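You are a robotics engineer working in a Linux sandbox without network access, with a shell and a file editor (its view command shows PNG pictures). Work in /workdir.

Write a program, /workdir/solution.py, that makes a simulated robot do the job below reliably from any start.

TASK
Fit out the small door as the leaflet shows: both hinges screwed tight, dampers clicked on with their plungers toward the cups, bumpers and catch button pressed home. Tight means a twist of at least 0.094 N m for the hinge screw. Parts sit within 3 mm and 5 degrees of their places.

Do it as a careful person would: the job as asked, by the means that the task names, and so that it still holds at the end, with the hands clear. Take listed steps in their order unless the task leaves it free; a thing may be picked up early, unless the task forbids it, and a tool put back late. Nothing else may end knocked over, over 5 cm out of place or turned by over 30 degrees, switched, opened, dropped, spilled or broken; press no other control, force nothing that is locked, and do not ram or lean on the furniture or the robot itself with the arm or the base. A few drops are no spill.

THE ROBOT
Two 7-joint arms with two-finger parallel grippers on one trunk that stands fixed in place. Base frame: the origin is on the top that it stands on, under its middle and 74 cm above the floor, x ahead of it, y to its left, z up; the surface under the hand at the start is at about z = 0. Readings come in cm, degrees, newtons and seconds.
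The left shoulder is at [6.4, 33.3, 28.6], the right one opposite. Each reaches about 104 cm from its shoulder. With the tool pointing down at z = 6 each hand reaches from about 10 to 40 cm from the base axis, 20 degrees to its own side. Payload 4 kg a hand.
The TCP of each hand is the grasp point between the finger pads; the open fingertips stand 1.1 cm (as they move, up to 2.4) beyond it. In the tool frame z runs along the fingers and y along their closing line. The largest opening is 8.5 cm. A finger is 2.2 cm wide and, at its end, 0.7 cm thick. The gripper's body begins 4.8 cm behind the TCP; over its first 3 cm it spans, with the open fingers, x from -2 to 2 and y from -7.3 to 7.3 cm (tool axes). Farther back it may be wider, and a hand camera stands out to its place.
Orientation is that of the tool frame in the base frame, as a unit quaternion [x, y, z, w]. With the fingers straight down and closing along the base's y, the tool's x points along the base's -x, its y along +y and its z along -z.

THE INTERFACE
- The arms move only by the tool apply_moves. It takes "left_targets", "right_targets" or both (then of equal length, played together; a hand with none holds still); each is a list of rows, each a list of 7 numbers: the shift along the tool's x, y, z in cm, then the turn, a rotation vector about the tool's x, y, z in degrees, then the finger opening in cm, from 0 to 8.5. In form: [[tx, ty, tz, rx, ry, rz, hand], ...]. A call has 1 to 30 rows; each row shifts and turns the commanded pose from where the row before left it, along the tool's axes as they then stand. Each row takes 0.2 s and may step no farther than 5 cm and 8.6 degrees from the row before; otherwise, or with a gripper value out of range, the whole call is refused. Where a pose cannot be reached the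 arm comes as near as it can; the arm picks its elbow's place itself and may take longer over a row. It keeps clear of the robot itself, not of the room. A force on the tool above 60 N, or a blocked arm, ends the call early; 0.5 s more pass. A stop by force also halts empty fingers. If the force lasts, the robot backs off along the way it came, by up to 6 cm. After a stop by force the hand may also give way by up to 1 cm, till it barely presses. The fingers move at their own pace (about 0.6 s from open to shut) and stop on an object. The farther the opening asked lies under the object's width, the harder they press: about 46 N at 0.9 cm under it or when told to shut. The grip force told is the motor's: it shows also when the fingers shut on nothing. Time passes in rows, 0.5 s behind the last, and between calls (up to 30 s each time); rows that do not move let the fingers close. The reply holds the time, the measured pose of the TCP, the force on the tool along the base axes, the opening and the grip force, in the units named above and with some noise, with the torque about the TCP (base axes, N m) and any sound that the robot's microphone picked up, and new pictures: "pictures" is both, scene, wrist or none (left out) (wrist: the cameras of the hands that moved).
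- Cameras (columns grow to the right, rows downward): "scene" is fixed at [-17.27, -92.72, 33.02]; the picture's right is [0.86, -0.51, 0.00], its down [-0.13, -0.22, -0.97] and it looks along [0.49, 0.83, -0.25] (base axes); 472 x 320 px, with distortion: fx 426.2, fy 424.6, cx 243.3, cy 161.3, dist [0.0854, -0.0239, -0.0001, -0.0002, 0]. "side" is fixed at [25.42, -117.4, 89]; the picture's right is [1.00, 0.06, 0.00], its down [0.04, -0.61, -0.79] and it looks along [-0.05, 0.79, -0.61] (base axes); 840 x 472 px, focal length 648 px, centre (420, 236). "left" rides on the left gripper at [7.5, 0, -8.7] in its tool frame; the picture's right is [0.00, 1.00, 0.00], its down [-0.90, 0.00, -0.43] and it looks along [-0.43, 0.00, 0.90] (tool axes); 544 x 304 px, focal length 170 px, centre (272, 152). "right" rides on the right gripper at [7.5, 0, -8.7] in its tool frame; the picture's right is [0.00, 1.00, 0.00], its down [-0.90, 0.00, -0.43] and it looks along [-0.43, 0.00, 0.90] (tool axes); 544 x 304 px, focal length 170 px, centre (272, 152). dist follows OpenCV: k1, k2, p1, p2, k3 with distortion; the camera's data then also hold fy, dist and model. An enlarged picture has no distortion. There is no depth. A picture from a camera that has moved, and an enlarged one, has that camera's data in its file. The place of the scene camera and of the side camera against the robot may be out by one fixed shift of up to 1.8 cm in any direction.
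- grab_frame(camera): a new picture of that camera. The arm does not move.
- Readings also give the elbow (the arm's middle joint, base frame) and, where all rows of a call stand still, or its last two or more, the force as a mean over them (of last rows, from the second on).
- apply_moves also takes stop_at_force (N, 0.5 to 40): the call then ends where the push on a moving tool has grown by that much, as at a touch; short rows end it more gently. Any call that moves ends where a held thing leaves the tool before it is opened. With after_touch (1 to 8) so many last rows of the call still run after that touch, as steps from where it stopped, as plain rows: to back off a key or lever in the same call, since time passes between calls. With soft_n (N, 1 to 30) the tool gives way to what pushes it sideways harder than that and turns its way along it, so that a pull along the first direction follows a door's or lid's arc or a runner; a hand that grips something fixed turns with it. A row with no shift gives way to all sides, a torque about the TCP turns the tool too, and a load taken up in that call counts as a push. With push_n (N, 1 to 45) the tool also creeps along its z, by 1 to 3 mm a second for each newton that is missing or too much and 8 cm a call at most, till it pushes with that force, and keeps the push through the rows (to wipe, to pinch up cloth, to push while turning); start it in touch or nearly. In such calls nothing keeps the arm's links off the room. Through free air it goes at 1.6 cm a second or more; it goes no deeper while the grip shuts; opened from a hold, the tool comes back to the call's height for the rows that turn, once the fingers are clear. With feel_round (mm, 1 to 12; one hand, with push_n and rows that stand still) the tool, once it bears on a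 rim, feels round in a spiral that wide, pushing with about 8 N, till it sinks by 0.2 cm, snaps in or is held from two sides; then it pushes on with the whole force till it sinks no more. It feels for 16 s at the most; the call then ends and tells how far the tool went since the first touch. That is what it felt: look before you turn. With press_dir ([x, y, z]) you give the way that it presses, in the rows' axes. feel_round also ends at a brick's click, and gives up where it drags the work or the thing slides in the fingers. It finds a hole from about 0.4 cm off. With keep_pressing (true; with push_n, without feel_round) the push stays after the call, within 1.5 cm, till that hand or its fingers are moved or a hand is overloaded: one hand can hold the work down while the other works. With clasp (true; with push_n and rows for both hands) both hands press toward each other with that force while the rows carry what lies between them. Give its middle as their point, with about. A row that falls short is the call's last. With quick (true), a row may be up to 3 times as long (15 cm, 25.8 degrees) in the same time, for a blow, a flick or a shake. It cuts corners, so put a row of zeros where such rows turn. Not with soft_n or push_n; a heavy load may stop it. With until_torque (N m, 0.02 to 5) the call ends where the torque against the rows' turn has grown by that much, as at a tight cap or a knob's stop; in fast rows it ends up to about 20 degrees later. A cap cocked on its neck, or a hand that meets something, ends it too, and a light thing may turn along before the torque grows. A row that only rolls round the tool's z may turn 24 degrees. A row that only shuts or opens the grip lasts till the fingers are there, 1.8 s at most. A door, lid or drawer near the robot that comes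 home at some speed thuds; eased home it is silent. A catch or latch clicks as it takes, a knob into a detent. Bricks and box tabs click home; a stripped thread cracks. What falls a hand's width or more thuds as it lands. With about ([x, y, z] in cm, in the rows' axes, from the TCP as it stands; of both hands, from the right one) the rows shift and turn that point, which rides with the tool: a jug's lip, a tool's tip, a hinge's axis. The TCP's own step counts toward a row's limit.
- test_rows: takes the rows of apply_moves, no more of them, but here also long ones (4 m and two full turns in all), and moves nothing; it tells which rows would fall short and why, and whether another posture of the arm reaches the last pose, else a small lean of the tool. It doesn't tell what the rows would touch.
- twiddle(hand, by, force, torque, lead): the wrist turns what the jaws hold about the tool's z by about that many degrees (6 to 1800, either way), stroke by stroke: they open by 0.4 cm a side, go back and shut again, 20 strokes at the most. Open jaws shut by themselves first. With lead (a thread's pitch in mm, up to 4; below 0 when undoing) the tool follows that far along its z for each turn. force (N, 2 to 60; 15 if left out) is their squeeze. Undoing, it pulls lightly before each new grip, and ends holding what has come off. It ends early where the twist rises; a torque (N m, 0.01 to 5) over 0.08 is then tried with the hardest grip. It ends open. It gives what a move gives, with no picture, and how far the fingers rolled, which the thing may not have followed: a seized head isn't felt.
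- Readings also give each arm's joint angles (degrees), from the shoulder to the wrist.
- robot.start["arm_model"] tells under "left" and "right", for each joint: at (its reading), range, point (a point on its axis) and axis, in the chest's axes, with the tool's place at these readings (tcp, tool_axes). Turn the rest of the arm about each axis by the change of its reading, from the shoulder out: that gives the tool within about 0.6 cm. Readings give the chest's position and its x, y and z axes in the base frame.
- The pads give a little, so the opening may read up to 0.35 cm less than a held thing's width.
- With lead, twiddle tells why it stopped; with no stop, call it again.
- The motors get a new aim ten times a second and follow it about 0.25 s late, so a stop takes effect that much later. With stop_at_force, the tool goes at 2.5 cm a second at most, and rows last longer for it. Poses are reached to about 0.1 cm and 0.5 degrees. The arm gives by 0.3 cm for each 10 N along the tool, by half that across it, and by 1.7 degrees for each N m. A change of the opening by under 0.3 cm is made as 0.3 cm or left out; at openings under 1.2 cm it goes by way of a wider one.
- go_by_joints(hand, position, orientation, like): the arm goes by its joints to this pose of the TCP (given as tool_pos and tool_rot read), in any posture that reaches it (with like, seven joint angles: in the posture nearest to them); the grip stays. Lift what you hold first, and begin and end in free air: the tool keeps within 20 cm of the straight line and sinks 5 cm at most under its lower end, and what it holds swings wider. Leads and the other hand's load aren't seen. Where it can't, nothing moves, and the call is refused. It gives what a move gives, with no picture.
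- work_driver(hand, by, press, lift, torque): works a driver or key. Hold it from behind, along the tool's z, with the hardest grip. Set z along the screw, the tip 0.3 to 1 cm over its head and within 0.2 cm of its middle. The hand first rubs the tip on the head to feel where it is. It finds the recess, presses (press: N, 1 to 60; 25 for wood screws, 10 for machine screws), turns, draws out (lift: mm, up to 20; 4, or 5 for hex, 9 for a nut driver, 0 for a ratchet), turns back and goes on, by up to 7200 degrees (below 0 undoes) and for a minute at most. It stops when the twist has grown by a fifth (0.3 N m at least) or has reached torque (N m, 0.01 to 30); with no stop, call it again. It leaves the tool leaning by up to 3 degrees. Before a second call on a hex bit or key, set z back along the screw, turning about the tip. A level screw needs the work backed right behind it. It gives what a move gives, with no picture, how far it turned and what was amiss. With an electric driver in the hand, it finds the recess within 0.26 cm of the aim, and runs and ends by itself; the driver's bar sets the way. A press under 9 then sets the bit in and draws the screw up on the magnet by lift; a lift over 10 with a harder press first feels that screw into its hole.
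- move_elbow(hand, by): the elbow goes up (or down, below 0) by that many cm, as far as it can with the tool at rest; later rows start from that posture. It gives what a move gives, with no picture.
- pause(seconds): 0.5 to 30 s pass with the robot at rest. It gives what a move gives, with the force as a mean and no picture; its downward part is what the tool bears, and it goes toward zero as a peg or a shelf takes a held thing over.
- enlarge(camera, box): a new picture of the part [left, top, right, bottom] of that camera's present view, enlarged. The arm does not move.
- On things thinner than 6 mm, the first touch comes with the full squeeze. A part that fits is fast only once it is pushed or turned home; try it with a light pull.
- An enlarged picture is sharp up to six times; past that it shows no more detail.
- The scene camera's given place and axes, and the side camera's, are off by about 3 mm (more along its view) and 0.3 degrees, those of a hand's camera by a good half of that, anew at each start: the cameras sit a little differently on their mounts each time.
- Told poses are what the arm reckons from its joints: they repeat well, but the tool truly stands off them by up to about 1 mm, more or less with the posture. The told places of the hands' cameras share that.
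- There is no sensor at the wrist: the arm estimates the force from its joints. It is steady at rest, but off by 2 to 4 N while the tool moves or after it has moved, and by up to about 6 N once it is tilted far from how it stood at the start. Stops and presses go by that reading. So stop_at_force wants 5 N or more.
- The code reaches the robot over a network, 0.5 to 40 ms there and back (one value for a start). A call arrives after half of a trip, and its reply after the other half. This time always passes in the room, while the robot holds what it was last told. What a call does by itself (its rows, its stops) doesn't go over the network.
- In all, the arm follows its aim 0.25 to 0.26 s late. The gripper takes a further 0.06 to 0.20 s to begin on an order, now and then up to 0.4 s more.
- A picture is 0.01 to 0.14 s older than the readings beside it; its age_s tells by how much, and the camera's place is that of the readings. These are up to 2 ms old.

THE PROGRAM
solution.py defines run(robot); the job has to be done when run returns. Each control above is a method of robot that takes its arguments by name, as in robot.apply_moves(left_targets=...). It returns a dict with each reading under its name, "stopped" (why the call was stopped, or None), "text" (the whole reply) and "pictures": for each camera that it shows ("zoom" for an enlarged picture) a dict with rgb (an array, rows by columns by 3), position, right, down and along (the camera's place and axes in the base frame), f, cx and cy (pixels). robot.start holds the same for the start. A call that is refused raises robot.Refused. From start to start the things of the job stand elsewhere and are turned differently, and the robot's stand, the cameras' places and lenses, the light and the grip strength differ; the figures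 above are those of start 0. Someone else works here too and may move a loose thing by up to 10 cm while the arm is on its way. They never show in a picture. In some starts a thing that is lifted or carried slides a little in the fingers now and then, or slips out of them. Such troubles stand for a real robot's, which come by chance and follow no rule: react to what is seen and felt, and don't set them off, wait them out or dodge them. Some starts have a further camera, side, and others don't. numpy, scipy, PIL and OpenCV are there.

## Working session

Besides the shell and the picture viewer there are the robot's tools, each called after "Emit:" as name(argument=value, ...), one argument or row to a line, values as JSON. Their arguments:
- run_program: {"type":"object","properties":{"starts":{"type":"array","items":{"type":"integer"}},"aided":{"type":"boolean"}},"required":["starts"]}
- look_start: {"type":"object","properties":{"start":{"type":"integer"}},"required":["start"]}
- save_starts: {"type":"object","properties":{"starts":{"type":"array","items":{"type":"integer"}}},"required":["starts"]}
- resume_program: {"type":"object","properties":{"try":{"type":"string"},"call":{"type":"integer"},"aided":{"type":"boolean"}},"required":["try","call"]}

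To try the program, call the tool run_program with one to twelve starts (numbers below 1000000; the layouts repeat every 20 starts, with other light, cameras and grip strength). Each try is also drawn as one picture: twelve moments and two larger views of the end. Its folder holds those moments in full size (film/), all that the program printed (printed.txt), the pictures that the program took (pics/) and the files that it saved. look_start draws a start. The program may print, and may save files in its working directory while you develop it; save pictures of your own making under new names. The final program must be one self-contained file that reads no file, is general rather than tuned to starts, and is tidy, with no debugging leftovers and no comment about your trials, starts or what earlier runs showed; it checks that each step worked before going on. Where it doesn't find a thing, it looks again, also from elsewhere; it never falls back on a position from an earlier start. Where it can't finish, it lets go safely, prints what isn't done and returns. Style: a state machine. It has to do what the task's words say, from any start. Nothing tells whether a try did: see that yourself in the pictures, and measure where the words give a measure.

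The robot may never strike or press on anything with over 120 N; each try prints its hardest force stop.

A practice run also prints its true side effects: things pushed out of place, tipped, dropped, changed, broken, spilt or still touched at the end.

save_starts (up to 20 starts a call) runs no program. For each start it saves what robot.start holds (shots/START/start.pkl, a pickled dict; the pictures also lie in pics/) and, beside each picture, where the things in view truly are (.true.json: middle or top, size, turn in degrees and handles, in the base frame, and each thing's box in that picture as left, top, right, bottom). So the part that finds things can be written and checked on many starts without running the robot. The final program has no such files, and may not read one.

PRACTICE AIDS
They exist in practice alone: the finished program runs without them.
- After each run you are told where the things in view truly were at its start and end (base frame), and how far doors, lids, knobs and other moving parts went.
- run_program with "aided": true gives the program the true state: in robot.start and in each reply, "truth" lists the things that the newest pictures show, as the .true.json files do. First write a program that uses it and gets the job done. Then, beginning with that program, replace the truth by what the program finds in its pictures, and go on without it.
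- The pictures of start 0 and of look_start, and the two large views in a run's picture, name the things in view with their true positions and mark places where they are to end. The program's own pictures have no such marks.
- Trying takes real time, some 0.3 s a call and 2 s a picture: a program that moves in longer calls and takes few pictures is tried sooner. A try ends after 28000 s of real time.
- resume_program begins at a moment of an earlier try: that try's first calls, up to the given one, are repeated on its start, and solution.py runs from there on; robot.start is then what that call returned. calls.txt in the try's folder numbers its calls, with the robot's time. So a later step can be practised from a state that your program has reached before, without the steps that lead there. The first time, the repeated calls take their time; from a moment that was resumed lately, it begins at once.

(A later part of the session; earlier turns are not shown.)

```bash
cd /workdir; cat src/e_door.py src/f_fit.py src/g_find.py src/h_pegs.py src/h_things.py
```

```text
# ----------------------------------------------------------------------------- the door

def grey(rgb):
    return np.asarray(rgb, np.float32).mean(2)


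def find_holes(view, height, centre, reach):
    """Dark dots of a drilled hole's size on a plain light face."""
    plan = Plan(view, height, centre, reach, np.clip(0.7 / view.scale(np.r_[centre[:2], height]), 0.02, 0.06))
    light = grey(plan.rgb)
    radius = HOLE_RADIUS / plan.step
    ratio = light / np.maximum(cv2.morphologyEx(light, cv2.MORPH_CLOSE, disc(1.7 * radius)), 1.0)
    count, _, stats, centres = cv2.connectedComponentsWithStats(((ratio < 0.68) & plan.seen).astype(np.uint8))
    holes, half = [], int(2.2 * radius) + 1
    rows, columns = np.mgrid[-half:half + 1, -half:half + 1]
    for (_, _, width, tall, area), (column, row) in zip(stats[1:], centres[1:]):
        c, r = int(round(column)), int(round(row))
        window = np.s_[max(r - half, 0):r + half + 1, max(c - half, 0):c + half + 1]
        if not 0.45 < area / (np.pi * radius ** 2) < 1.7 or max(width, tall) > 3.2 * radius \
                or ratio[window].shape != rows.shape or not plan.seen[window].all():
            continue
        away = np.hypot(columns + c - column, rows + r - row) / radius
        if np.percentile(ratio[window][(away > 1.6) & (away < 2.2)], 10) < 0.85:
            continue
        weight = np.clip((0.88 - ratio[window]) / 0.35, 0, 1) * (away < 1.6)
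        holes.append(plan.point(c + (weight * columns).sum() / weight.sum(), r + (weight * rows).sum() / weight.sum()))
    return np.array(holes).reshape(-1, 3)


def fit_flat(model, seen):
    """The level pose that lays model points onto seen ones."""
    a, b = model - model.mean(0), seen - seen.mean(0)
    rot = rot_z(np.degrees(np.arctan2(np.sum(a[:, 0] * b[:, 1] - a[:, 1] * b[:, 0]), np.sum(a[:, :2] * b[:, :2]))))
    return Pose(seen.mean(0) - rot @ model.mean(0), rot)


def pair_up(expected, seen, within):
    """Indices of expected points and of the seen ones that lie near them."""
    if len(seen) == 0:
        return np.zeros(0, int), np.zeros(0, int)
    apart = np.linalg.norm(expected[:, None, :2] - seen[None, :, :2], axis=2)
    found = np.nonzero(apart.min(1) < within)[0]
    return found, apart.argmin(1)[found]


def match_door(holes, least=5, within=0.4):
    """The door's pose from the pattern of its holes, or None."""
    best, best_score = None, least - 1.0
    spans = np.linalg.norm(holes[:, None] - holes[None], axis=2)
    for i in range(len(DOOR_HOLES)):
        for j in range(i):
            span = np.linalg.norm(DOOR_HOLES[i] - DOOR_HOLES[j])
            for pair in np.argwhere(np.abs(spans - span) < within) if span > 10 else ():
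                guess = fit_flat(DOOR_HOLES[[i, j]], holes[pair])
                ours, theirs = pair_up(guess.at(DOOR_HOLES), holes, within)
                if len(ours) >= least and np.ptp(DOOR_HOLES[ours, 1]) > 1:
                    door = fit_flat(DOOR_HOLES[ours], holes[theirs])
                    score = len(ours) - np.linalg.norm(door.at(DOOR_HOLES[ours]) - holes[theirs], axis=1).mean()
                    if score > best_score:
                        best, best_score = door, score
    return best


def calibrate(views, door):
    """A camera's mount and the door's pose, from views of the door's holes out of several tool poses."""
    sights = []
    for view in views:
        holes = find_holes(view, door.pos[2], door.pos, 19.0)
        ours, theirs = pair_up(door.at(DOOR_HOLES), holes, 0.9)
        if len(ours):
            sights.append((view, DOOR_HOLES[ours], view.pixels(holes[theirs])))
    if len(sights) < 3:
        raise Failed("too few views of the door's holes")

    def unpack(x):
        return Pose(x[:3], from_vector(x[3:6])), Pose(door.pos + x[6:9], rot_z(door.yaw + x[9]))

    def misses(x):
        mount, placed = unpack(x)
        out = [x[:3] / 0.15, x[3:6] / 0.18, x[8:9] / 0.1]
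        for view, model, pixels in sights:
            view.camera = view.told @ mount
            miss = (view.on_plane(pixels, placed.pos[2]) - placed.at(model))[:, :2]
            out += [(miss - miss.mean(0)).ravel() / 0.04, miss.mean(0) / 0.04]
        return np.concatenate(out)

    fit = least_squares(misses, np.zeros(10), loss="soft_l1", f_scale=2.0)
    return (*unpack(fit.x), 0.04 * np.sqrt(np.mean(fit.fun[7:] ** 2)))


def whiteness(view, door):
    """The colour that the door's white face has in a view."""
    face = view.cover([door.at(corners(span(13.0), (-5.0, 8.0), (0.0,)))]) & view.unhidden
    return np.median(view.tones[face], axis=0)[1:]


# ----------------------------------------------------------------------------- fitting shapes to pictures

def ramp(values, low, high):
    """-1 at low and beyond, 1 at high and beyond."""
    return np.clip((2.0 * values - low - high) / (high - low), -1.0, 1.0).astype(np.float32)


def blur(image, sigma):
    return cv2.GaussianBlur(image, (0, 0), max(sigma, 0.3))


def match(plan, evidence, solid, poses, band=0.0):
    """Slides a shape's outline over a plan of evidence (1: thing, -1: no thing, 0: unknown), for
    each of some poses. Gives (evidence inside less that in a band round it, in cm2, pose), best first."""
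    found = []
    for pose in poses:
        inside = np.float32(plan.cover(Body(solid, pose).blocks))
        pattern = 2.0 * inside - cv2.dilate(inside, disc(band / plan.step)) if band else inside
        left, top, width, tall = cv2.boundingRect(np.uint8(pattern != 0))
        if width:
            scores = cv2.filter2D(evidence, -1, pattern[top:top + tall, left:left + width],
                                  borderType=cv2.BORDER_CONSTANT)
            _, score, _, (column, row) = cv2.minMaxLoc(scores)
            shift = plan.step * np.array([column - width // 2 - left, row - tall // 2 - top, 0.0])
            found.append((score * plan.step ** 2, pose.shifted(shift)))
    return sorted(found, key=lambda entry: -entry[0])


class Sight:
    """A view for a fit: what is evidence of the thing in it, and which bodies may hide the thing."""

    def __init__(self, view, evidence=None, hiders=(), edge_weight=1.0):
        self.view, self.hiders, self.edge_weight = view, [view.fingers, *hiders], edge_weight
        self.layers = np.dstack([view.tones[..., :2], view.tones[..., 0] * 0.0 if evidence is None else evidence])

    def probe(self, solid, pose, reach, pitch):
        """The shape's edge points, the directions across them, and how much the
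        picture looks like an edge when each is shifted across, by pitch after pitch up to reach."""
        view, eye = self.view, self.view.camera.pos
        points, tangents, across, side = solid.edges(pose.local(eye))
        world, outward = pose.at(points), across @ pose.rot.T
        pixels = view.pixels(world)
        seen = np.all((pixels > 2) & (pixels < np.array(view.rgb.shape[1::-1]) - 3), axis=1)
        for body in self.hiders:
            for offset in (-0.05, 0.05):
                seen &= ~body.hides(eye, world + offset * outward)
        shifts = pitch * np.arange(-int(reach / pitch) - 1, int(reach / pitch) + 2)
        table = np.full((len(points), len(shifts)), 0.25, np.float32)      # what a hidden edge counts
        if not seen.any():
            return points, outward, table
        world, pixels = world[seen], pixels[seen]
        normal = (view.pixels(world + 0.01 * outward[seen]) - pixels) / 0.01
        along = (view.pixels(world + 0.01 * tangents[seen] @ pose.rot.T) - pixels) / 0.01
        lines = pixels[:, None] + normal[:, None] * shifts[:, None]
        profiles = sum(cv2.remap(self.layers, np.float32(lines + s * solid.step * along[:, None]), None,
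                                 cv2.INTER_LINEAR, borderMode=cv2.BORDER_REPLICATE) for s in (-0.4, -0.13, 0.13, 0.4)) / 4
        sigma = max(0.9 / view.scale(world[0]), 0.018) / pitch
        slopes = 2.5 * sigma * ndimage.gaussian_filter1d(profiles[..., :2], sigma, axis=1, order=1)
        strength = slopes[..., 0] ** 2 + slopes[..., 1] ** 2
        peak = ndimage.maximum_filter1d(strength, 2 * int(2.5 * sigma) + 1, axis=1)
        edge = (strength / (peak + 1e-9)) ** 2 * strength / (strength + 0.1 ** 2)
        wide = max(sigma, 0.05 / pitch, 0.2 * reach / pitch)
        step = -1.25 * wide * ndimage.gaussian_filter1d(profiles[..., 2], wide, axis=1, order=1)
        table[seen] = self.edge_weight * edge + side[seen, None] * step
        return points, outward, table


def fit(solid, place, spread, sights, pull=0.0):
    """The pose place(x) at which a shape's edges lie best on those in the pictures, and how well they do.
    Each x is sought within its spread round 0, to which it is drawn by pull."""
    spread, chance = np.array(spread, float), np.random.default_rng(0)
    x, score = np.zeros(len(spread)), 0.0
    for share in (1.0, 0.35, 0.12):
        pose = place(x)
        moved = [place(x + 0.01 * share * spread * one) for one in np.eye(len(x))]
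        sweep = np.sqrt(sum(np.max(np.sum((m.at(solid.corners) - pose.at(solid.corners)) ** 2, 1)) for m in moved)) / 0.01
        pitch = max(0.7 / max(sight.view.scale(pose.pos) for sight in sights), 0.012, sweep / 70)
        reach = sweep + 8 * pitch
        points, outward, table = (np.vstack(column) for column in
                                  zip(*(sight.probe(solid, pose, reach, pitch) for sight in sights)))
        if np.count_nonzero(np.ptp(table, axis=1)) < 8:
            return pose, 0.0
        gains = np.array([np.sum((m.at(points) - pose.at(points)) * outward, 1) for m in moved]) / (0.01 * pitch)
        middle, rows = table.shape[1] // 2, table.shape[1] * np.arange(len(points))
        best, width = np.zeros(len(x)), np.full(len(x), 0.55)
        for count in (150 * len(x), 200, 150, 100):
            smooth = ndimage.gaussian_filter1d(table, max(0.5, 0.12 * np.median(np.abs(gains.T) @ width)), axis=1).ravel()
            trials = np.clip(best + width * chance.standard_normal((count, len(x))), -1.0, 1.0)
            trials[0] = best
            where = np.clip(trials @ gains + middle, 0, 2 * middle - 1.001)
            index, part = where.astype(int) + rows, where % 1.0
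            scores = np.mean(smooth[index] * (1 - part) + smooth[index + 1] * part, axis=1)
            order = np.argsort(pull * np.sum((x / spread + share * trials) ** 2, 1) - scores)
            best, width, score = trials[order[:3]].mean(0), 0.3 * width + 0.5 * trials[order[:12]].std(0), scores[order[0]]
        x = x + share * spread * best
    return place(x), float(score)


def slide(pose):
    """Poses shifted by x[0], x[1] and turned by x[2] on the level."""
    return lambda x: pose.nudged((x[0], x[1], 0.0), (0.0, 0.0, x[2]))


# ----------------------------------------------------------------------------- finding the larger things

def speckled(view, scale):
    """Evidence of chipboard, in a view with so many pixels to a cm."""
    light = view.tones[..., 0]
    rough = np.uint8(np.clip(1000.0 * np.abs(blur(light, 0.04 * scale) - blur(light, 0.16 * scale)), 0, 255))
    return ramp(cv2.medianBlur(rough, 2 * min(int(0.35 * scale), 25) + 1), 20.0, 60.0)


def colourless(view, scale):
    """Evidence of metal, paper or grey plastic, as against wood and chipboard."""
    return ramp(cv2.morphologyEx(view.tones[..., 1], cv2.MORPH_CLOSE, disc(0.17 * scale)), 0.3, 0.1)


def green(view, scale):
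    return ramp(blur(view.tones[..., 2], 0.05 * scale), 0.15, 0.4)


def orange(view, scale):
    tones = blur(view.tones, 0.05 * scale)
    return np.minimum(ramp(tones[..., 1], 0.8, 1.2), ramp(tones[..., 2], 0.15, 0.0))


def yellow(view, scale):
    tones = blur(view.tones, 0.03 * scale)
    return np.minimum(ramp(tones[..., 1], 0.5, 0.9), ramp(tones[..., 2], 0.08, 0.22))


def beech(view, scale):
    """Evidence of the block's wood, which is a shade redder than the table's."""
    _, warm, greenness = cv2.split(blur(view.tones, 0.1 * scale))
    shade, wooden = greenness - 0.15 * warm, np.abs(warm - 0.5) < 0.2
    return ramp(shade - np.median(shade[wooden]), -0.005, -0.025) * wooden


def search(view, evidence, solid, poses, reach, step, band, known=()):
    """Matches a shape at some poses within a reach of the first one, leaving known bodies out."""
    plan = Plan(view, poses[0].pos[2], poses[0].pos, reach, step)
    free = ~view.cover([block for body in known for block in body.blocks], 2)
    smooth = blur(evidence * free, 0.4 * step * view.scale(poses[0].pos))
    return match(plan, plan.lay(smooth) * plan.seen, solid, poses, band)


def all_round(place, step, whole=360, rot=np.eye(3)):
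    return [Pose(place, rot_z(yaw) @ rot) for yaw in range(0, whole, step)]


def find_board(view, solid, centre, reach, known):
    place = np.r_[centre[:2], BOARD_TOP]
    evidence = speckled(view, view.scale(place))
    score, pose = search(view, evidence, solid, all_round(place, 4, 180), reach, 0.3, 1.2, known)[0]
    if score < 0.4 * np.prod(np.ptp(solid.corners[:, :2], axis=0)):
        return None
    return fit(solid, slide(pose), (0.5, 0.5, 3.0), [Sight(view, evidence, known, 0.3)])[0]


def find_leaflet(view, centre, reach, known):
    place = np.r_[centre[:2], 0.0]
    evidence = colourless(view, view.scale(place))
    poses = [Pose(place, rot_z(yaw) @ rot_y(LEAFLET_LEAN)) for yaw in range(-30, 31, 2)]
    score, pose = search(view, evidence, LEAFLET, poses, reach, 0.5, 2.0, known)[0]
    return pose if score > 500.0 else None


def find_driver(view, solid, top, colour, centre, reach):
    """A screwdriver that stands upright, known by its colour."""
    place = np.r_[centre[:2], top]
    evidence = colour(view, view.scale(place))
    score, pose = search(view, evidence, solid, all_round(place, 6, 90), reach, 0.2, 0.6)[0]
    return pose if score > 0.4 * np.ptp(solid.corners[:, 0]) ** 2 else None


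def find_block(views, driver, hand_driver):
    """The block that the two screwdrivers stand in."""
    place = np.r_[(driver.pos + hand_driver.pos)[:2] / 2, BLOCK_TOP]
    guess = Pose(place, rot_z(heading(driver.pos - hand_driver.pos) + 90.0))
    known = [Body(DRIVER, driver), Body(HAND_DRIVER, hand_driver)]
    sights = [Sight(view, beech(view, view.scale(place)), known, 0.5) for view in views]
    return fit(BLOCK, slide(guess), (0.6, 0.8, 7.0), sights)[0]


def fit_hinge(views, guess, known, spread=(0.4, 0.4, 0.5, 4.0, 5.0, 4.0)):
    """A hinge's pose on a board or on the table, where it may lie askew."""
    pivot = guess.at([3.0, 0.0, 0.5])

    def place(x):
        rot = rot_z(x[3]) @ guess.rot @ rot_y(x[4]) @ rot_x(x[5])
        return Pose(pivot + x[:3] - rot @ [3.0, 0.0, 0.5], rot)

    sights = [Sight(view, colourless(view, view.scale(pivot)), known) for view in views]
    return fit(HINGE, place, spread, sights, 0.01)


def find_hinges(view, centre, reach, known):
    """The hinges in a view, best first."""
    evidence = colourless(view, view.scale(np.r_[centre[:2], BOARD_TOP]))
    found, known = [], list(known)
    for _ in range(2):
        poses = [pose for height, tilt in ((BOARD_TOP + 0.5, 3.0), (1.6, -6.0))
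                 for pose in all_round(np.r_[centre[:2], height], 5, 360, rot_y(tilt))]
        score, pose = search(view, evidence, HINGE, poses, reach, 0.15, 0.5, known)[0]
        if score > 10.0:
            found.append((score, fit_hinge([view], pose, known)))
            known.append(Body(HINGE, pose))
    return found


def find_dampers(view, centre, reach, known):
    """The dampers that sit on the rails of their board, best first."""
    place = np.r_[centre[:2], RAIL_TOP + 1.3]
    evidence = colourless(view, view.scale(place))
    found, known = [], list(known)
    for _ in range(2):
        score, pose = search(view, evidence, DAMPER, all_round(place, 6), reach, 0.12, 0.5, known)[0]
        if score > 3.0:
            found.append((score, fit(DAMPER, slide(pose), (0.4, 0.4, 6.0), [Sight(view, evidence, known)])))
            known.append(Body(DAMPER, pose))
    return found


# ----------------------------------------------------------------------------- finding the small parts

def surroundings(image, scale):
    """The median of an image over a few cm."""
    shrink = max(1.0, scale / 5.0)
    small = cv2.resize(image, None, fx=1 / shrink, fy=1 / shrink, interpolation=cv2.INTER_AREA)
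    return cv2.resize(ndimage.median_filter(small, 15), image.shape[::-1])


def unlike_ground(view, scale, grounds, known):
    """Evidence of a small part on the table or on one of the grounds (boards and door)."""
    light, warm, _ = cv2.split(np.where(view.unhidden[..., None], view.tones, np.median(view.tones[view.unhidden], axis=0)))
    filled = cv2.morphologyEx(warm, cv2.MORPH_CLOSE, disc(0.1 * scale))
    if scale > 25.0:
        evidence = ramp(blur(warm, 0.02 * scale) / np.clip(surroundings(warm, scale), 0.3, 0.9), 0.92, 0.6)
    else:
        evidence = ramp(filled / np.clip(surroundings(filled, scale), 0.38, 0.7), 0.72, 0.35)
    for ground in grounds:
        top = ground.pose.at(ground.solid.corners[1::2])
        face = cv2.erode(np.uint8(view.cover([top])), disc(0.2 * scale)) > 0
        evidence[view.cover(ground.blocks, (0.35 if ground.solid is DOOR else 0.2) * scale)] = 0.0
        if face.any() and ground.solid is DOOR:
            evidence[face] = ramp(light - surroundings(light, scale), -0.15, -0.55)[face]
            evidence[view.cover([ground.pose.at(ring(*cup, 2.2, 16)[0]) for cup in CUPS])] = 0.0
        elif face.any():
            evidence[face] = ramp(filled / np.median(filled[face]), 0.62, 0.3)[face]
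    evidence[view.cover([block for body in known for block in body.blocks], 0.15 * scale)] = 0.0
    brass = yellow(view, scale) * ~view.cover([block for body in known if body.solid is LEAFLET_ZONE for block in body.blocks])
    return np.where(brass > 0.0, np.maximum(evidence, brass), evidence) * view.unhidden


def ground_at(point, grounds):
    """The height of the surface under a point."""
    for ground in grounds:
        if np.all(np.abs(ground.pose.local(point)[:2]) < ground.solid.corners[:, :2].max(0)):
            return ground.pose.pos[2]
    return 0.0


def blobs(view, evidence, scale, grounds):
    """The points on the table or the grounds where something of a small part's size may be."""
    count, _, stats, centres = cv2.connectedComponentsWithStats(np.uint8(blur(evidence, 0.08 * scale) > 0.3))
    points = []
    for area, centre in zip(stats[1:, cv2.CC_STAT_AREA], centres[1:]):
        for height in sorted({0.0} | {ground.pose.pos[2] for ground in grounds}, reverse=True):
            point = view.on_plane(centre, height + 0.5)
            if ground_at(point, grounds) == height and 0.2 < area / view.scale(point) ** 2 < 7.0:
                points.append(point - 0.5 * UP)
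                break
    return points


def sight_of(view, point, room):
    """A view made ready for fitting a small part that rests at a point."""
    evidence = unlike_ground(view, view.scale(point), room.grounds, room.fittings)
    return Sight(view, evidence, room.fittings + [body for body in room.grounds if body.pose.pos[2] > point[2] + 0.1])


def identify(views, point, room):
    """The small part that some close views show at a point, or None."""
    sights = [sight_of(view, point, room) for view in views]
    plan = Plan(views[0], point[2] + 0.5, point, 2.4, 0.06)
    laid = plan.lay(blur(sights[0].layers[..., 2], 0.02 * views[0].scale(point)))
    brass = [yellow(view, view.scale(point)) > 0.0 for view in views]
    readings = []
    for peg in PEGS:
        for tilt in peg.rests + ((0.0,) if point[2] == BOARD_TOP else ()):
            poses = [peg.lying(point, tilt, yaw) for yaw in range(0, 360, 12 if tilt % 180 else 360)]
            found = match(plan, laid, peg.solid if tilt else peg.cap, poses if tilt else [Pose(point + peg.stands * UP)], 0.12)
            for _, pose in found[:1] + [entry for entry in found if abs(wrap(entry[1].yaw - found[0][1].yaw)) > 70][:1]:
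                part = Part(peg, pose, tilt, point[2])
                edges = [part.fit(sights[0], 0.3, 16.0)]
                twins = [part] + [Part(peg, part.pose, tilt, point[2]) for _ in sights[1:]]
                edges += [twin.fit(sight, 0.25, 5.0) for twin, sight in zip(twins[1:], sights[1:])]
                masks = [view.cover(twin.blocks) & view.unhidden for view, twin in zip(views, twins)]
                areas = [sight.layers[mask, 2].sum() / sight.view.scale(point) ** 2 for sight, mask in zip(sights, masks)]
                gold = max(is_brass[mask].sum() / (mask.sum() + 1.0) for is_brass, mask in zip(brass, masks))
                if (gold > 0.3) == (peg is BUTTON):
                    readings.append((np.mean(edges) + 0.25 * (not tilt), np.mean(areas), part))
    largest = max([0.7] + [area for _, area, _ in readings])
    scores = [edges + 0.5 * area / largest for edges, area, _ in readings]
    best = readings[np.argmax(scores)] if scores and max(scores) > 0.6 else None
    return best[2] if best and best[1] > 0.1 else None


# ----------------------------------------------------------------------------- the things to be fitted

FIT, PASS, MOVE = range(3)      # a grasp serves to fit a thing, to pass it to the other hand, or only to move it

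PITCHES = (0, -10, 10, -20, 20, -30, 30, -40, 40, -50, 50)
OFFSETS = (0.0, -0.45, 0.45, -0.85, 0.85)


class Grasp:
    """A way to hold a thing: the tool's pose in the thing's frame and the width between the pads.
    A point of the thing lies between the pads, x off their middle and depth behind their tips."""

    def __init__(self, rot, point, x, depth, width, slack):
        self.tool = Pose(point - rot @ [x, 0.0, fingertip(width) - depth], rot)
        self.point, self.width, self.opening = np.array(point, float), width, round(width + slack, 2)
        self.tips = self.tool.at(corners(span(PAD), (0.0,), (fingertip(width),)))
        self.use, self.cost = FIT, 0.6 * abs(x)

    def serving(self, use, cost=0.0):
        self.use, self.cost = use, self.cost + cost
        return self


class Loose(Body):
    """A thing to be fitted that rests on a ground of some height."""

    def __init__(self, name, solid, pose, ground):
        super().__init__(solid, pose)
        self.name, self.ground, self.tried = name, ground, []

    def awkward_grasps(self):
        return ()


class Hinge(Loose):
    def __init__(self, pose, ground):
        super().__init__("hinge", HINGE, pose, ground)

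    def grasps(self):
        for yaw, pitch, along, x in product((0, 180), PITCHES[:9], (3.6, 4.6), (0.0, 0.5)):
            yield Grasp(aim(yaw, pitch), (along, 0.0, 0.95), x * np.sign(pitch), 0.6, 1.5, 1.8).serving(FIT, along - 3.6)

    def refit(self, view, room):
        self.pose, score = fit_hinge([view], self.pose, room.fittings, (0.5, 0.5, 0.1, 4.0, 1.0, 1.0))
        return score


class Damper(Loose):
    def __init__(self, pose, ground):
        super().__init__("damper", DAMPER, pose, ground)

    def grasps(self):
        for yaw, pitch in product((0, 180), PITCHES[:9]):
            yield Grasp(aim(yaw, pitch), (0.0, 0.0, -0.5), 0.01 * pitch, 0.45, 2.2, 1.2)

    def refit(self, view, room):
        sight = Sight(view, colourless(view, view.scale(self.pose.pos)), room.fittings)
        self.pose, score = fit(DAMPER, slide(self.pose), (0.5, 0.5, 5.0), [sight])
        return score


class Part(Loose):
    """A screw, bumper or button, tilted so far from upright."""

    def __init__(self, peg, pose, tilt, ground):
        super().__init__(peg.name, peg.solid if tilt else peg.cap, pose, ground)
        self.peg, self.tilt = peg, tilt

    def fit(self, sight, reach, angle):
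        """Moves it to where a picture shows it, and tells how well it fits there."""
        self.pose, score = fit(self.solid, slide(self.pose), (reach, reach, angle if self.tilt % 180 else 0.1), [sight])
        return score

    def refit(self, view, room):
        return self.fit(sight_of(view, np.r_[self.pose.pos[:2], self.ground], room), 0.45, 12.0)

    def grasps(self):
        """The grasps across its head or its stem."""
        peg, inward, lies = self.peg, self.pose.rot.T, self.tilt % 180
        along = heading(self.pose.rot[:, 2]) if lies else self.pose.yaw
        for yaw, pitch, x in product(range(0, 360, 180 if lies else 20), PITCHES, OFFSETS):
            rot = inward @ aim(along + yaw, pitch)
            head = Grasp(rot, (0.0, 0.0, 0.0), x, 0.36 if lies and peg is BUTTON else 0.25, 2.0 * peg.radius, 0.9)
            upright = rot[2, 2] < -0.7 and head.tips[:, 2].min() + peg.tip > 0.7
            yield head.serving(FIT if upright else MOVE, 2.0 * upright * (1.0 + rot[2, 2]))
            stem = Grasp(rot, (0.0, 0.0, 0.28 - peg.tip), x, 0.28, STEM, 1.0)
            if self.tilt == 180.0 and stem.tips[:, 2].max() < -peg.head / 2 - 0.22:
                yield stem.serving(PASS)
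        if 60.0 < self.tilt < 100.0:
            point = np.array([0.0, 0.0, 0.3 - peg.tip])
            depth = min(0.4, self.pose.at(point)[2] - self.ground - 0.03)
            for yaw, side in ((0.0, 1.0), (180.0, -1.0)):
                x = side * (PAD - (0.42 if peg is SCREW else 0.3 if self.tilt > 80.0 else 0.15))
                yield Grasp(inward @ aim(along + yaw), point, x, depth, STEM, 1.0).serving(PASS, -0.5 * side)

    def awkward_grasps(self):
        """Grasps from any side, on whatever comes between the pads, for a part in a tight corner."""
        points = self.pose.at(self.solid.points)
        middle = self.pose.pos if self.tilt % 180 == 0 else points.mean(0)
        for yaw, pitch, roll in product(range(0, 360, 15), PITCHES + (-5, 5, -15, 15), (0, -8, 8)):
            rot = aim(yaw, pitch) @ rot_x(roll)
            local = (points - middle) @ rot
            reach = np.ptp(local[:, 1]) / 2 + 0.4 + PAD_THICKNESS
            for x in OFFSETS + (-1.15, 1.15):
                lowest = middle[2] - x * rot[2, 0] - PAD * abs(rot[2, 0]) - reach * abs(rot[2, 1])
                depth = (self.ground + 0.06 - lowest) / rot[2, 2]
                inside = np.minimum(PAD - np.abs(local[:, 0] + x), depth - local[:, 2])
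                held, near = local[inside > 0.17], local[inside > -0.1]
                if len(held) > 8 and np.ptp(held[:, 1]) > max(0.45, np.ptp(near[:, 1]) - 0.2):
                    ends = [held[side * held[:, 1] > (side * held[:, 1]).max() - 0.05].mean(0) for side in (-1, 1)]
                    skew = np.linalg.norm(swing(ends[1] - ends[0], (0.0, 1.0, 0.0)))
                    point, width = middle + rot[:, 1] * (ends[0][1] + ends[1][1]) / 2, np.ptp(held[:, 1])
                    grasp = Grasp(self.pose.rot.T @ rot, self.pose.local(point), x, depth, width, 0.7 + -width % 0.25)
                    yield grasp.serving(MOVE, 2.0 + 0.1 * abs(roll) + 0.1 * skew)

    def offered(self, across):
        """The grasp on its head from straight above, with the pads' edges along a direction."""
        edge = unit(np.r_[across[:2], 0.0])
        return Grasp(np.column_stack([edge, np.cross(-UP, edge), -UP]), (0.0, 0.0, 0.0), 0.0, 0.22, 2.0 * self.peg.radius, 0.7)
```

```bash
cd /workdir; cat src/i_room.py src/j_survey.py src/k_handle.py tools/dbg.py tools/e13.py tools/mk
```

```text
# ----------------------------------------------------------------------------- keeping clear

TABLE = Solid([(span(150.0), span(150.0), (-10.0, 0.0))], step=100.0)
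UNKNOWN = Solid([((12.0, 80.0), span(80.0), (0.0, 27.0))], step=100.0)
COLUMN = Solid([(span(4.8), span(2.0), (0.0, 33.0)), (span(2.0), span(4.8), (0.0, 33.0))], step=100.0)
POLE = Solid([(span(4.5), span(4.5), (0.0, 90.0))], step=100.0)
DRIVER_ZONE = Solid([(span(2.15), span(2.15), (-13.4, 0.0)), (span(3.8), span(0.5), (-12.3, -11.3)),
                     (span(1.0), span(1.0), (-15.6, -13.4))], step=100.0)
HAND_DRIVER_ZONE = Solid([(span(1.8), span(1.8), (-12.6, 0.2))], step=100.0)
DRIVER_IN_HAND = Solid([(span(2.1), span(2.1), (-13.4, 0.0)), (span(4.3), span(0.6), (-12.5, -11.0)),
                        (span(0.9), span(0.9), (-17.0, -13.4)), (span(0.3), span(0.3), (-DRIVER_LENGTH, -17.0))], step=100.0)
WRIST = Solid([(span(a * radius), span(b * radius), zs) for radius, zs in ((4.1, (-10.5, -7.0)), (4.6, (-35.0, -10.5)))
               for a, b in ((1.0, 0.41), (0.41, 1.0), (0.74, 0.74))]
              + [((3.8, 10.4), span(2.2), (-12.5, -8.1)), ((4.6, 7.5), span(4.6), (-21.0, -14.0))], step=100.0)
TOUCHING = -0.12          # the room to spare where a pad just touches something


def boxes_of(bodies):
    """The middles, axes and half sizes of the boxes round the blocks of some bodies."""
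    return (np.vstack([body.pose.at(body.solid.middles) for body in bodies]),
            np.vstack([[body.pose.rot] * len(body.solid.middles) for body in bodies]),
            np.vstack([body.solid.halves for body in bodies]))


def limbs(starts, ends, radius):
    """Boxes round the links of an arm."""
    along = unit(ends - starts)
    side = unit(np.cross(along, (0.01, 0.0, 1.0)))
    halves = np.full(starts.shape, radius)
    halves[:, 0] += np.linalg.norm(ends - starts, axis=1) / 2
    return (starts + ends) / 2, np.stack([along, side, np.cross(along, side)], axis=2), halves


def gaps(ours, theirs, enough):
    """For each of our boxes, the gap to the nearest of theirs, exact only where it is less than enough."""
    offset = theirs[0][None] - ours[0][:, None]
    outside = np.abs(np.einsum("nmi,mij->nmj", offset, theirs[1])) - theirs[2]
    near, other = np.nonzero(outside.max(2) - np.linalg.norm(ours[2], axis=1)[:, None] < enough)
    a, b = ours[1][near].transpose(0, 2, 1), theirs[1][other].transpose(0, 2, 1)
    axes = np.concatenate([a, b, unit(np.cross(a[:, :, None], b[:, None] + 1e-4).reshape(-1, 9, 3))], axis=1)
    apart = (np.abs(axes @ offset[near, other, :, None]) - np.abs(axes @ ours[1][near]) @ ours[2][near, :, None]
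             - np.abs(axes @ theirs[1][other]) @ theirs[2][other, :, None])
    least = np.full(len(ours[0]), float(enough))
    np.minimum.at(least, near, apart.max(axis=(1, 2), initial=-np.inf))
    return least


class Room:
    """What is known of the things on the table."""

    def __init__(self, shoulders):
        self.fixed = [Body(TABLE, Pose(np.zeros(3))), Body(POLE, Pose(np.zeros(3)))]
        self.fixed += [Body(COLUMN, Pose(np.r_[at[:2], 0.0], rot_z(yaw))) for at in shoulders for yaw in (0, 45)]
        self.things = {}
        self.loose = []

    def named(self, *beginnings):
        return [body for name, body in self.things.items() if name.startswith(beginnings)]

    @property
    def grounds(self):
        return self.named("door", "screw board", "hinge board")

    @property
    def fittings(self):
        """All but the grounds and the loose things."""
        return self.fixed[1:] + [body for body in self.things.values() if body not in self.grounds]

    def bodies(self, but=()):
        return [body for body in self.fixed + list(self.things.values()) + self.loose if body not in but]


def hover(pose):
    """Where the tool waits, and looks, before it comes down to a pose."""
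    return pose.backed(2.0).raised(1.3)


class Hand(Arm):
    """An arm that plans its ways round the things in the room, and uses its camera."""

    def __init__(self, robot, name):
        super().__init__(robot, name)
        self.eye = Eye(self)
        self.room = self.other = self.door = self.load = None
        self.side = np.sign(self.kin.shoulder[1])
        self.home = Pose([26.0, 56.0 * self.side, 33.0], aim(180.0 + 45.0 * self.side))
        self.hub = Pose([32.0, 14.0 * self.side, 36.0], aim(180.0))

    def outline(self, poses, gap, load):
        """The boxes round the hand, its load and its forearm at some poses, and the gap each should keep."""
        pos, rot = np.array([pose.pos for pose in poses]), np.array([pose.rot for pose in poses])
        own = [Body(fingers(round(gap, 1)), Pose(np.zeros(3))), Body(WRIST, Pose(np.zeros(3)))]
        middles, axes, halves = boxes_of(own + ([load] if load else []))
        _, wrist, elbow = self.kin.posture(poses)
        hand = (pos[:, None] + middles @ rot.transpose(0, 2, 1), rot[:, None] @ axes, np.tile(halves, (len(pos), 1, 1)))
        boxes = [np.concatenate([part, limb[:, None]], axis=1) for part, limb in zip(hand, limbs(wrist, elbow, 4.6))]
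        margins = np.r_[0.02 + 0.035 * np.abs(2.4 - middles[:, 2]), 1.5]
        return [part.reshape(-1, *part.shape[2:]) for part in boxes], margins

    def spare(self, poses, gap=None, load=None, but=(), alone=False):
        """How much room the hand has to spare at each of some poses, up to 2 cm; if alone,
        once the other hand is parked."""
        other = self.other
        elbow = other.kin.posture([other.home])[2] if alone else other.reading("elbow")[None]
        things = [boxes_of(self.room.bodies(but)), limbs(other.kin.shoulder[None], elbow, 5.0),
                  other.outline([other.home if alone else other.goal], other.gap, other.load)[0]]
        boxes, margins = self.outline(poses, self.opening if gap is None else gap, load)
        least = gaps(boxes, [np.concatenate(column) for column in zip(*things)], 4.0)
        return np.minimum((least.reshape(len(poses), -1) - margins).min(1), 2.0)

    def access(self, poses, gap, ground, but=()):
        """The room to spare beside the hand as it comes down to each of some poses over a ground
        of some height; -1 where it can't."""
        spare = np.full(len(poses), -1.0)
        under = [body for body in [self.room.fixed[0]] + self.room.grounds if body.pose.pos[2] < ground + 0.1]
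        fine = np.nonzero(self.kin.reaches(poses) & self.kin.reaches([hover(pose) for pose in poses]))[0]
        if len(fine):
            fine = fine[self.spare([poses[k].raised(0.2) for k in fine], gap, None, but, True) > TOUCHING]
        if len(fine):
            path = [step for k in fine for step in (poses[k], poses[k].raised(1.0), hover(poses[k]))]
            spare[fine] = self.spare(path, gap, None, [*but, *under], True).reshape(-1, 3).min(1)
        return spare

    def view_cost(self, pose, points):
        """How badly the camera sees some points from a tool pose."""
        eye = pose.at(CAMERA.pos)
        hidden = np.any([body.hides(eye, points) for body in self.room.fittings + self.room.grounds], axis=0).mean()
        return 6.0 * hidden + 0.06 * max(0.0, np.linalg.norm(swing(UP, eye - points.mean(0))) - 30.0)

    def effort(self, a, b):
        return np.linalg.norm(b.pos - a.pos) / 4.0 + np.linalg.norm(to_vector(b.rot @ a.rot.T)) / 8.0

    def leg(self, a, b, joints, flipped, spare):
        """The poses from a to b (none where both are high enough to go by the joints) and
        the joints at the end; None where the way is barred."""
        long_load = self.load is not None and self.load.solid is DRIVER_IN_HAND
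        if min(a.pos[2], b.pos[2]) > 29.0 and not long_load:
            postures = self.kin.posture([b])[0][:, 0][::-1 if flipped else 1]
            easy = postures[self.kin.easy(postures)]
            if self.kin.reaches([b])[0] and (easy[0, 5] * joints[5] > 0.0 or min(a.pos[2], b.pos[2]) > 35.0):
                return [], easy[0]
        leg = None if flipped else self.kin.lead(joints, a, b)
        if leg is None or (abs(leg[1][2]) > max(40.0, abs(joints[2]) + 10.0) and not long_load):
            return None
        close = [pose for p, q in zip([a] + leg[0], leg[0]) for pose in between(p, q, 0, 2.0, 4.0)]
        return leg if self.spare(close, max(self.opening, self.gap), self.load).min() > spare else None

    def way_to(self, goal):
        """The legs (poses, joints at the end, end) that lead to a goal through free air, or None."""
        nodes = [self.goal, goal, self.hub]
        for end in nodes[:2]:
            upright = aim(lean_and_yaw(end.rot)[1])
            nodes += [Pose(np.r_[end.pos[:2], height], upright) for height in (20.0, 31.0, 44.0)]
            nodes += [end.raised(5.0), end.raised(13.0), end.backed(9.0).raised(1.0),
                      end.raised(max(30.0 - end.pos[2], 2.0))]
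        nodes.append(goal.raised(max(37.0 - goal.pos[2], 2.0)))
        wanted = np.minimum(self.spare(nodes, max(self.opening, self.gap), self.load) - 0.15, 0.8)
        wanted[2:] = 0.8
        queue, done, count = [(0.0, 0, 0.0, 0, 0, [], self.joints)], set(), 0
        while queue:
            _, _, cost, last, index, legs, joints = heapq.heappop(queue)
            if index in done:
                continue
            if index != last:
                leg = self.leg(nodes[last], nodes[index], joints, index == len(nodes) - 1,
                               min(wanted[last], wanted[index]))
                if leg is None or (index == 1 and not self.kin.comfortable(leg[1])):
                    continue
                legs, joints = legs + [(*leg, nodes[index])], leg[1]
            if index == 1:
                return legs
            done.add(index)
            for k in set(range(len(nodes))) - done:
                total, count = cost + 2.0 + self.effort(nodes[index], nodes[k]), count + 1
                heapq.heappush(queue, (total + self.effort(nodes[k], goal), count, total, index, k, legs, joints))
        return None

    def travel(self, goal):
        """Goes to a goal; tells whether there was a way."""
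        if self.effort(self.goal, goal) < 0.2:
            return self.line(goal)
        legs = self.way_to(goal)
        for by_rows, stage in groupby(legs or [], key=lambda leg: bool(leg[0])):
            stage = list(stage)
            poses = [pose for leg in stage for pose in leg[0]]
            if not by_rows:
                _, joints, end = stage[-1]
                if not self.swing_to(end, joints):
                    if not (self.swing_to(self.hub, self.kin.posture([self.hub])[0][0, 0]) and self.swing_to(end, joints)):
                        return False
            elif not self.would_reach(poses):
                return False
            elif not self.fly(poses):
                raise Failed(f"the {self.name} arm was held up on its way")
        return legs is not None

    def park(self):
        if self.off(self.home)[0] > 2.0 and not self.travel(self.home):
            raise Failed(f"the {self.name} arm finds no way back")

    def stations(self, point, distance, lean=0.0, unlike=None):
        """Poses to see a point from, best first. The line of sight should lean so much from
        the vertical, and differ from that of an earlier view."""
        poses = [Eye.station(point, distance + more, aim(yaw, pitch), above) for yaw in range(0, 360, 30)
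                 for pitch, above in ((0, 22), (0, 5), (-20, 22), (-45, 22), (20, 22), (20, 5)) for more in (0, 7, 16)]
        poses = [pose for pose, fine in zip(poses, self.kin.reaches(poses)) if fine]
        poses = [pose for pose, spare in zip(poses, self.spare(poses) if poses else ()) if spare > 1.0]
        around = point + np.vstack([ring(0.0, 0.0, 0.0, 0.7, 6)[0], 0.5 * UP])
        hiders = self.room.fittings + self.room.grounds
        options = []
        for pose in poses:
            eye = pose.at(CAMERA.pos)
            line = unit(eye - point)
            cost = 0.5 * self.effort(self.goal, pose) + 0.4 * abs(np.degrees(np.arccos(line[2])) - lean)
            cost += 0.9 * (np.linalg.norm(eye - point) - distance)
            cost += 8.0 * np.any([body.hides(eye, around) for body in hiders], axis=0).sum()
            if unlike is not None:
                cost += 0.8 * max(0.0, 50.0 - np.linalg.norm(swing(line, unit(unlike.camera.pos - point))))
            options.append((cost, pose))
        return [pose for cost, pose in sorted(options, key=lambda option: option[0]) if cost < 60.0]

    def look(self, points, margin=0.0, density=0.0):
        self.rest()
        return self.eye.look(points, margin, density)

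    def look_at(self, point, distance, margin, lean=0.0, unlike=None, density=0.0):
        """Goes where a point can be seen well, and looks."""
        for station in self.stations(np.asarray(point, float), distance, lean, unlike)[:8]:
            if self.travel(station):
                return self.look(point, margin, density)
        raise Failed(f"the {self.name} hand can't get a view")


# ----------------------------------------------------------------------------- surveying the table

class Bench:
    """The two hands and the room, and the ways of finding things in it."""

    def __init__(self, robot):
        self.robot = robot
        self.left, self.right = self.hands = Hand(robot, "left"), Hand(robot, "right")
        self.left.other, self.right.other = self.right, self.left
        self.room = self.left.room = self.right.room = Room([hand.kin.shoulder for hand in self.hands])
        self.things = self.room.things

    def use(self, hand):
        """Gets the other hand out of this one's way."""
        hand.other.park()
        return hand

    def nearest_hand(self, point):
        return self.left if point[1] > -5.0 else self.right

    def overviews(self, near, density, hand=None):
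        """Yields wide views from above, those nearest to a place first, each with its middle."""
        places = [np.array([x, y, 0.0]) for x in (26.0, 35.0) for y in (-48.0, -28.0, -8.0, 8.0, 28.0, 48.0)]
        for place in sorted(places, key=lambda place: np.linalg.norm(place[:2] - near[:2])):
            viewer = self.use(hand or self.nearest_hand(place))
            if viewer.travel(Pose(place + (1.0, 0.0, 32.0), aim(180.0))):
                yield viewer.look(place + corners(span(20.0), span(22.0), (0.0,)), 0.0, density), place

    def scan(self, what, near, density, finder):
        """Looks from one place after another until the finder finds something."""
        for view, place in self.overviews(np.array(near), density):
            found = finder(view, place)
            if found is not None:
                return found
        raise Failed(f"{what} not found")

    def place_door(self, door):
        """Takes note of where the door is, and of what is fitted to it."""
        if "door" in self.things:
            change = door @ self.things["door"].pose.inverse()
            for body in self.room.named("door", "fitted"):
                body.pose = change @ body.pose
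        else:
            self.things["door"] = Body(DOOR, door)

    def find_door(self):
        def finder(view, place):
            door = match_door(find_holes(view, DOOR_TOP, place, 32.0))
            return door and (door, view)

        middle, found = np.array([34.0, -2.0, 0.0]), None
        if self.use(self.left).travel(Pose(middle + (-2.0, 0.0, 36.0), aim(-90.0, -8.0))):
            found = finder(self.left.look(middle + corners(span(29.0), span(26.0), (0.0,)), 0.0, 10.0), middle)
        door, view = found or self.scan("the door", middle, 13.0, finder)
        self.place_door(door)
        return view

    def calibrate(self, hand):
        """Finds the mount and the colour cast of a hand's camera from the door."""
        door, views = self.things["door"].pose, []
        outward = heading(door.pos - self.use(hand).kin.shoulder)
        for yaw, pitch in ((60.0, 0.0), (140.0, -25.0), (220.0, 20.0), (300.0, -10.0)):
            stations = [Eye.station(door.pos, distance, aim(outward + yaw, share * pitch), 16.0)
                        for share, distance in ((1.0, 38.0), (0.6, 38.0), (1.0, 42.0), (0.3, 42.0), (0.0, 44.0))]
            if any(hand.kin.reaches([s])[0] and hand.spare([s])[0] > 1.0 and hand.travel(s) for s in stations):
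                views.append(hand.look(door.at(DOOR_HOLES), 1.0, 13.0))
        hand.eye.mount, door, miss = calibrate(views, door)
        if miss > 0.06:
            raise Failed(f"the {hand.name} camera's views of the door disagree")
        hand.eye.white = views[0].white + whiteness(views[0], door)
        self.place_door(Pose(np.r_[door.pos[:2], DOOR_TOP], door.rot))

    def find_drivers(self):
        def finder(view, place):
            driver = find_driver(view, DRIVER, DRIVER_TOP, green, place, 28.0)
            other = find_driver(view, HAND_DRIVER, HAND_DRIVER_TOP, orange, place, 28.0)
            return driver and other and (driver, other, view)

        driver, other, view = self.scan("the screwdrivers", (35.0, -28.0), 8.0, finder)
        block = find_block([view], driver, other)
        self.things["driver"] = Body(DRIVER_ZONE, Pose(driver.pos, block.rot))
        self.things["hand driver"] = Body(HAND_DRIVER_ZONE, Pose(other.pos, block.rot))
        self.things["block"] = Body(BLOCK, block)

    def find_board(self, name, solid, near):
        self.things.pop(name, None)
        known = list(self.things.values())
        pose = self.scan(f"the {name}", near, 15.0, lambda view, place: find_board(view, solid, place, 28.0, known))
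        self.things[name] = Body(solid, pose)

    def survey(self):
        """Finds the things that stand on the table, and calibrates both cameras."""
        for hand in self.hands:
            hand.line(Pose(np.r_[hand.goal.pos[:2], max(31.0, hand.goal.pos[2])], hand.goal.rot))
        self.things["unknown"] = Body(UNKNOWN, Pose(np.zeros(3)))
        view = self.find_door()
        self.left.eye.white = view.white + whiteness(view, self.things["door"].pose)
        door = [self.things["door"]]
        leaflet = find_leaflet(view.balanced(self.left.eye.white), (50.0, 0.0), 40.0, door)
        leaflet = leaflet or self.scan("the leaflet", (35.0, 0.0), 8.0, lambda v, place: find_leaflet(v, place, 45.0, door))
        self.things["leaflet"] = Body(LEAFLET_ZONE, leaflet)
        self.find_drivers()
        del self.things["unknown"]
        self.calibrate(self.right)
        self.calibrate(self.left)
        self.find_board("hinge board", HINGE_BOARD, (35.0, 28.0))
        self.find_drivers()
        self.find_board("screw board", SCREW_BOARD, (26.0, -28.0))


# ----------------------------------------------------------------------------- handling things

class Handler(Bench):
    """Picks things up, passes them from hand to hand and puts them down."""

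    def seatings(self, hand, grasp, seats, ground):
        """The tool poses (each with a cost) that bring a thing in a grasp to one of some seats, best first."""
        poses = [seat @ grasp.tool for seat in seats]
        spares = hand.access(poses, grasp.opening, ground)
        options = [(2.0 * max(0.0, 0.8 - spare) + hand.view_cost(hover(pose), seat.pos[None] + 0.3 * UP), pose)
                   for seat, pose, spare in zip(seats, poses, spares) if spare > 0.1]
        return sorted(options, key=lambda option: option[0])

    def rated(self, thing, grasps):
        """The grasps that a hand can take (cost, hand, grasp), best first."""
        grasps = [grasp for grasp in grasps if thing.pose.at(grasp.tips)[:, 2].min() > thing.ground + 0.02]
        options, marks = [], thing.pose.at(0.8 * thing.solid.middles)
        for hand, opening in product(self.hands, {grasp.opening for grasp in grasps}):
            some = [grasp for grasp in grasps if grasp.opening == opening]
            poses = [thing.pose @ grasp.tool for grasp in some]
            for grasp, pose, spare in zip(some, poses, hand.access(poses, opening, thing.ground, [thing])):
                if spare > TOUCHING:
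                    cost = 5.0 * grasp.use + grasp.cost + 12.0 * max(0.0, 0.3 - spare) + 0.5 * max(0.0, 1.5 - spare)
                    cost += 0.03 * np.linalg.norm(lean_and_yaw(pose.rot)[0]) + 0.02 * np.linalg.norm(pose.pos - hand.kin.shoulder)
                    cost += hand.view_cost(hover(pose), marks)
                    cost += sum(4.0 * (hand is who and np.linalg.norm(to_vector(rot.T @ pose.rot)) < 25.0)
                                for who, rot in thing.tried)
                    options.append((cost, hand, grasp))
        return sorted(options, key=lambda option: option[0])

    def ways_to_take(self, thing, seats):
        """Yields the hands and grasps that bring a thing nearer to one of some seats, best first."""
        def useful(hand, grasp):
            if grasp.use == PASS:
                hand, grasp = hand.other, thing.offered((1.0, 0.0))
            return grasp.use == MOVE or self.seatings(hand, grasp, seats, DOOR_TOP)

        options = self.rated(thing, thing.grasps())
        yield from ((hand, grasp) for cost, hand, grasp in options if cost < 16.0 and useful(hand, grasp))
        options = [option for option in options if option[0] >= 16.0] + self.rated(thing, thing.awkward_grasps())
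        yield from ((hand, grasp) for _, hand, grasp in sorted(options, key=lambda option: option[0]) if useful(hand, grasp))


import pickle, time, io, os, traceback
np.set_printoptions(precision=2, suppress=True, linewidth=170)
_log = open('log.txt','w')
def log(*a):
    print(f'[{CLOCK[0]} {CLOCK[1]:.0f}s]', *a, file=_log, flush=True)
CLOCK = [0, 0.0]
class Counted:
    def __init__(s, robot): s._r, s.start, s.Refused = robot, robot.start, robot.Refused
    def __getattr__(s, name):
        def call(**k):
            try: r = getattr(s._r, name)(**k)
            except s._r.Refused as e:
                CLOCK[0] += 1; log('  REFUSED', name, str(e)[:160]); raise
            CLOCK[0] += 1; CLOCK[1] = r.get('t', CLOCK[1]) or CLOCK[1]
            for l in r['text'].split('\n'):
                if l.startswith('heard'): log('  ', l)
            return r
        return call
def save(name, pic):
    cv2.imwrite(name+'.png', pic['rgb'][..., ::-1])
def fixed_zoom(robot, cam, P, k, name):
    pic = robot.start['pictures'].get(cam) or robot.grab_frame(camera=cam)['pictures'][cam]
    H, W = pic['rgb'].shape[:2]
    d = np.asarray(P, float) - pic['position']; z = d @ pic['along']
    u, v = pic['cx'] + pic['f']*(d @ pic['right'])/z, pic['cy'] + pic['f']*(d @ pic['down'])/z
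    w, h = W/k, H/k
    l = float(np.clip(u-w/2, 0, W-w)); t = float(np.clip(v-h/2, 0, H-h))
    save(name, robot.enlarge(camera=cam, box=[l, t, l+w, t+h])['pictures']['zoom'])
def keep(name, view):
    cv2.imwrite(name+'.png', np.clip(view.rgb[..., ::-1]+0.5,0,255).astype(np.uint8)); pickle.dump({k: v for k, v in view.__dict__.items() if k in ('f','centre','gap','white')} | dict(told=(view.told.pos, view.told.rot), camera=(view.camera.pos, view.camera.rot), tool=(view.tool.pos, view.tool.rot)), open(name+'.pkl', 'wb'))
def say(A, tag):
    r = A.reply; extra = [l for l in r['text'].split('\n') if not any(l.startswith(k) for k in ('t:', 'chest', 'left_', 'right_', 'left joints', 'right joints', 'truth'))]
    log(tag, A.pose.pos, 'F', A.force, 'gap', A.gap, [e[:110] for e in extra] or '')

# checkpoints: constants and classes are stored by name
_G = globals()
def _names():
    return {id(v): k for k, v in _G.items() if isinstance(v, (Solid, Peg, type)) and getattr(v, '__module__', '') == _G['__name__']} | {id(getattr(p, a)): f'{n}.{a}' for n, p in (('SCREW', SCREW), ('BUMPER', BUMPER), ('BUTTON', BUTTON)) for a in ('solid', 'cap')}
def checkpoint(B, name):
    names = _names()
    class P(pickle.Pickler):
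        def persistent_id(s, o): return 'robot' if isinstance(o, Counted) else names.get(id(o))
        def reducer_override(s, o):
            if type(o).__module__ == _G['__name__'] and not isinstance(o, type): return (object.__new__, (type(o),), o.__dict__)
            return NotImplemented
    for h in B.hands: h.reply = {k: v for k, v in h.reply.items() if k != 'pictures'}
    with open(f'ck_{name}.pkl', 'wb') as f: P(f).dump((B, list(CLOCK), B.robot.start))
    log('CHECKPOINT', name)
def restore(robot, path):
    class U(pickle.Unpickler):
        def persistent_load(s, k): return robot if k == 'robot' else eval(k, _G)
    B, CLOCK[:], robot.start = U(open(path, 'rb')).load()
    return B

_wr = Arm.would_reach
def _would(self, poses):
    some = [poses[round(k)] for k in np.linspace(0, len(poses) - 1, min(len(poses), 30))]
    t = self.robot.test_rows(**{f"{self.name}_targets": self.rows(some)})["text"]
    if 'short' in t: log('  SHORT', self.goal.pos, '->', poses[-1].pos, *lean_and_yaw(poses[-1].rot), self.joints, len(poses), t[:200])
    return 'short' not in t
Arm.would_reach = _would
_wt = Hand.way_to
def _way(self, goal):
    t=time.process_time(); p=_wt(self, goal); t=time.process_time()-t
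    if p is None or t>1.5: log('  way', self.name, self.goal.pos, '->', goal.pos, lean_and_yaw(goal.rot)[0], round(lean_and_yaw(goal.rot)[1]), p and len(p), f'{t:.1f}s')
    return p
Hand.way_to = _way
_pl = Arm.play
def _play(self, poses, **o):
    g0 = self.goal
    ok = _pl(self, poses, **o)
    if not ok and not o: log('  HELD', self.name, g0.pos, '->', poses[-1].pos, 'at', self.pose.pos, np.array(self.off(poses[-1])), self.reply['stopped'], self.joints, self.force)
    return ok
Arm.play = _play
_lk = Eye.look
def _look(self, *a, **k):
    v = _lk(self, *a, **k); v.name = f'v{CLOCK[0]:04d}'; keep(v.name, v); return v
Eye.look = _look

_cal = calibrate
def calibrate(views, door):
    m, d, miss = _cal(views, door)
    log('calib', [v.name for v in views], m.pos, to_vector(m.rot), d.pos, round(d.yaw,2), round(miss,3))
    return m, d, miss
def run(robot):
    robot = Counted(robot); B = Bench(robot); B.survey(); checkpoint(B, 'survey')
#!/bin/sh
cd /workdir; cat src/[a-z]_*.py tools/dbg.py "$@" > solution.py; python3 -m pyflakes solution.py 2>/dev/null | grep -v "imported but\|redefinition" | head; python3 -c "import ast;ast.parse(open('/workdir/solution.py').read())"
```

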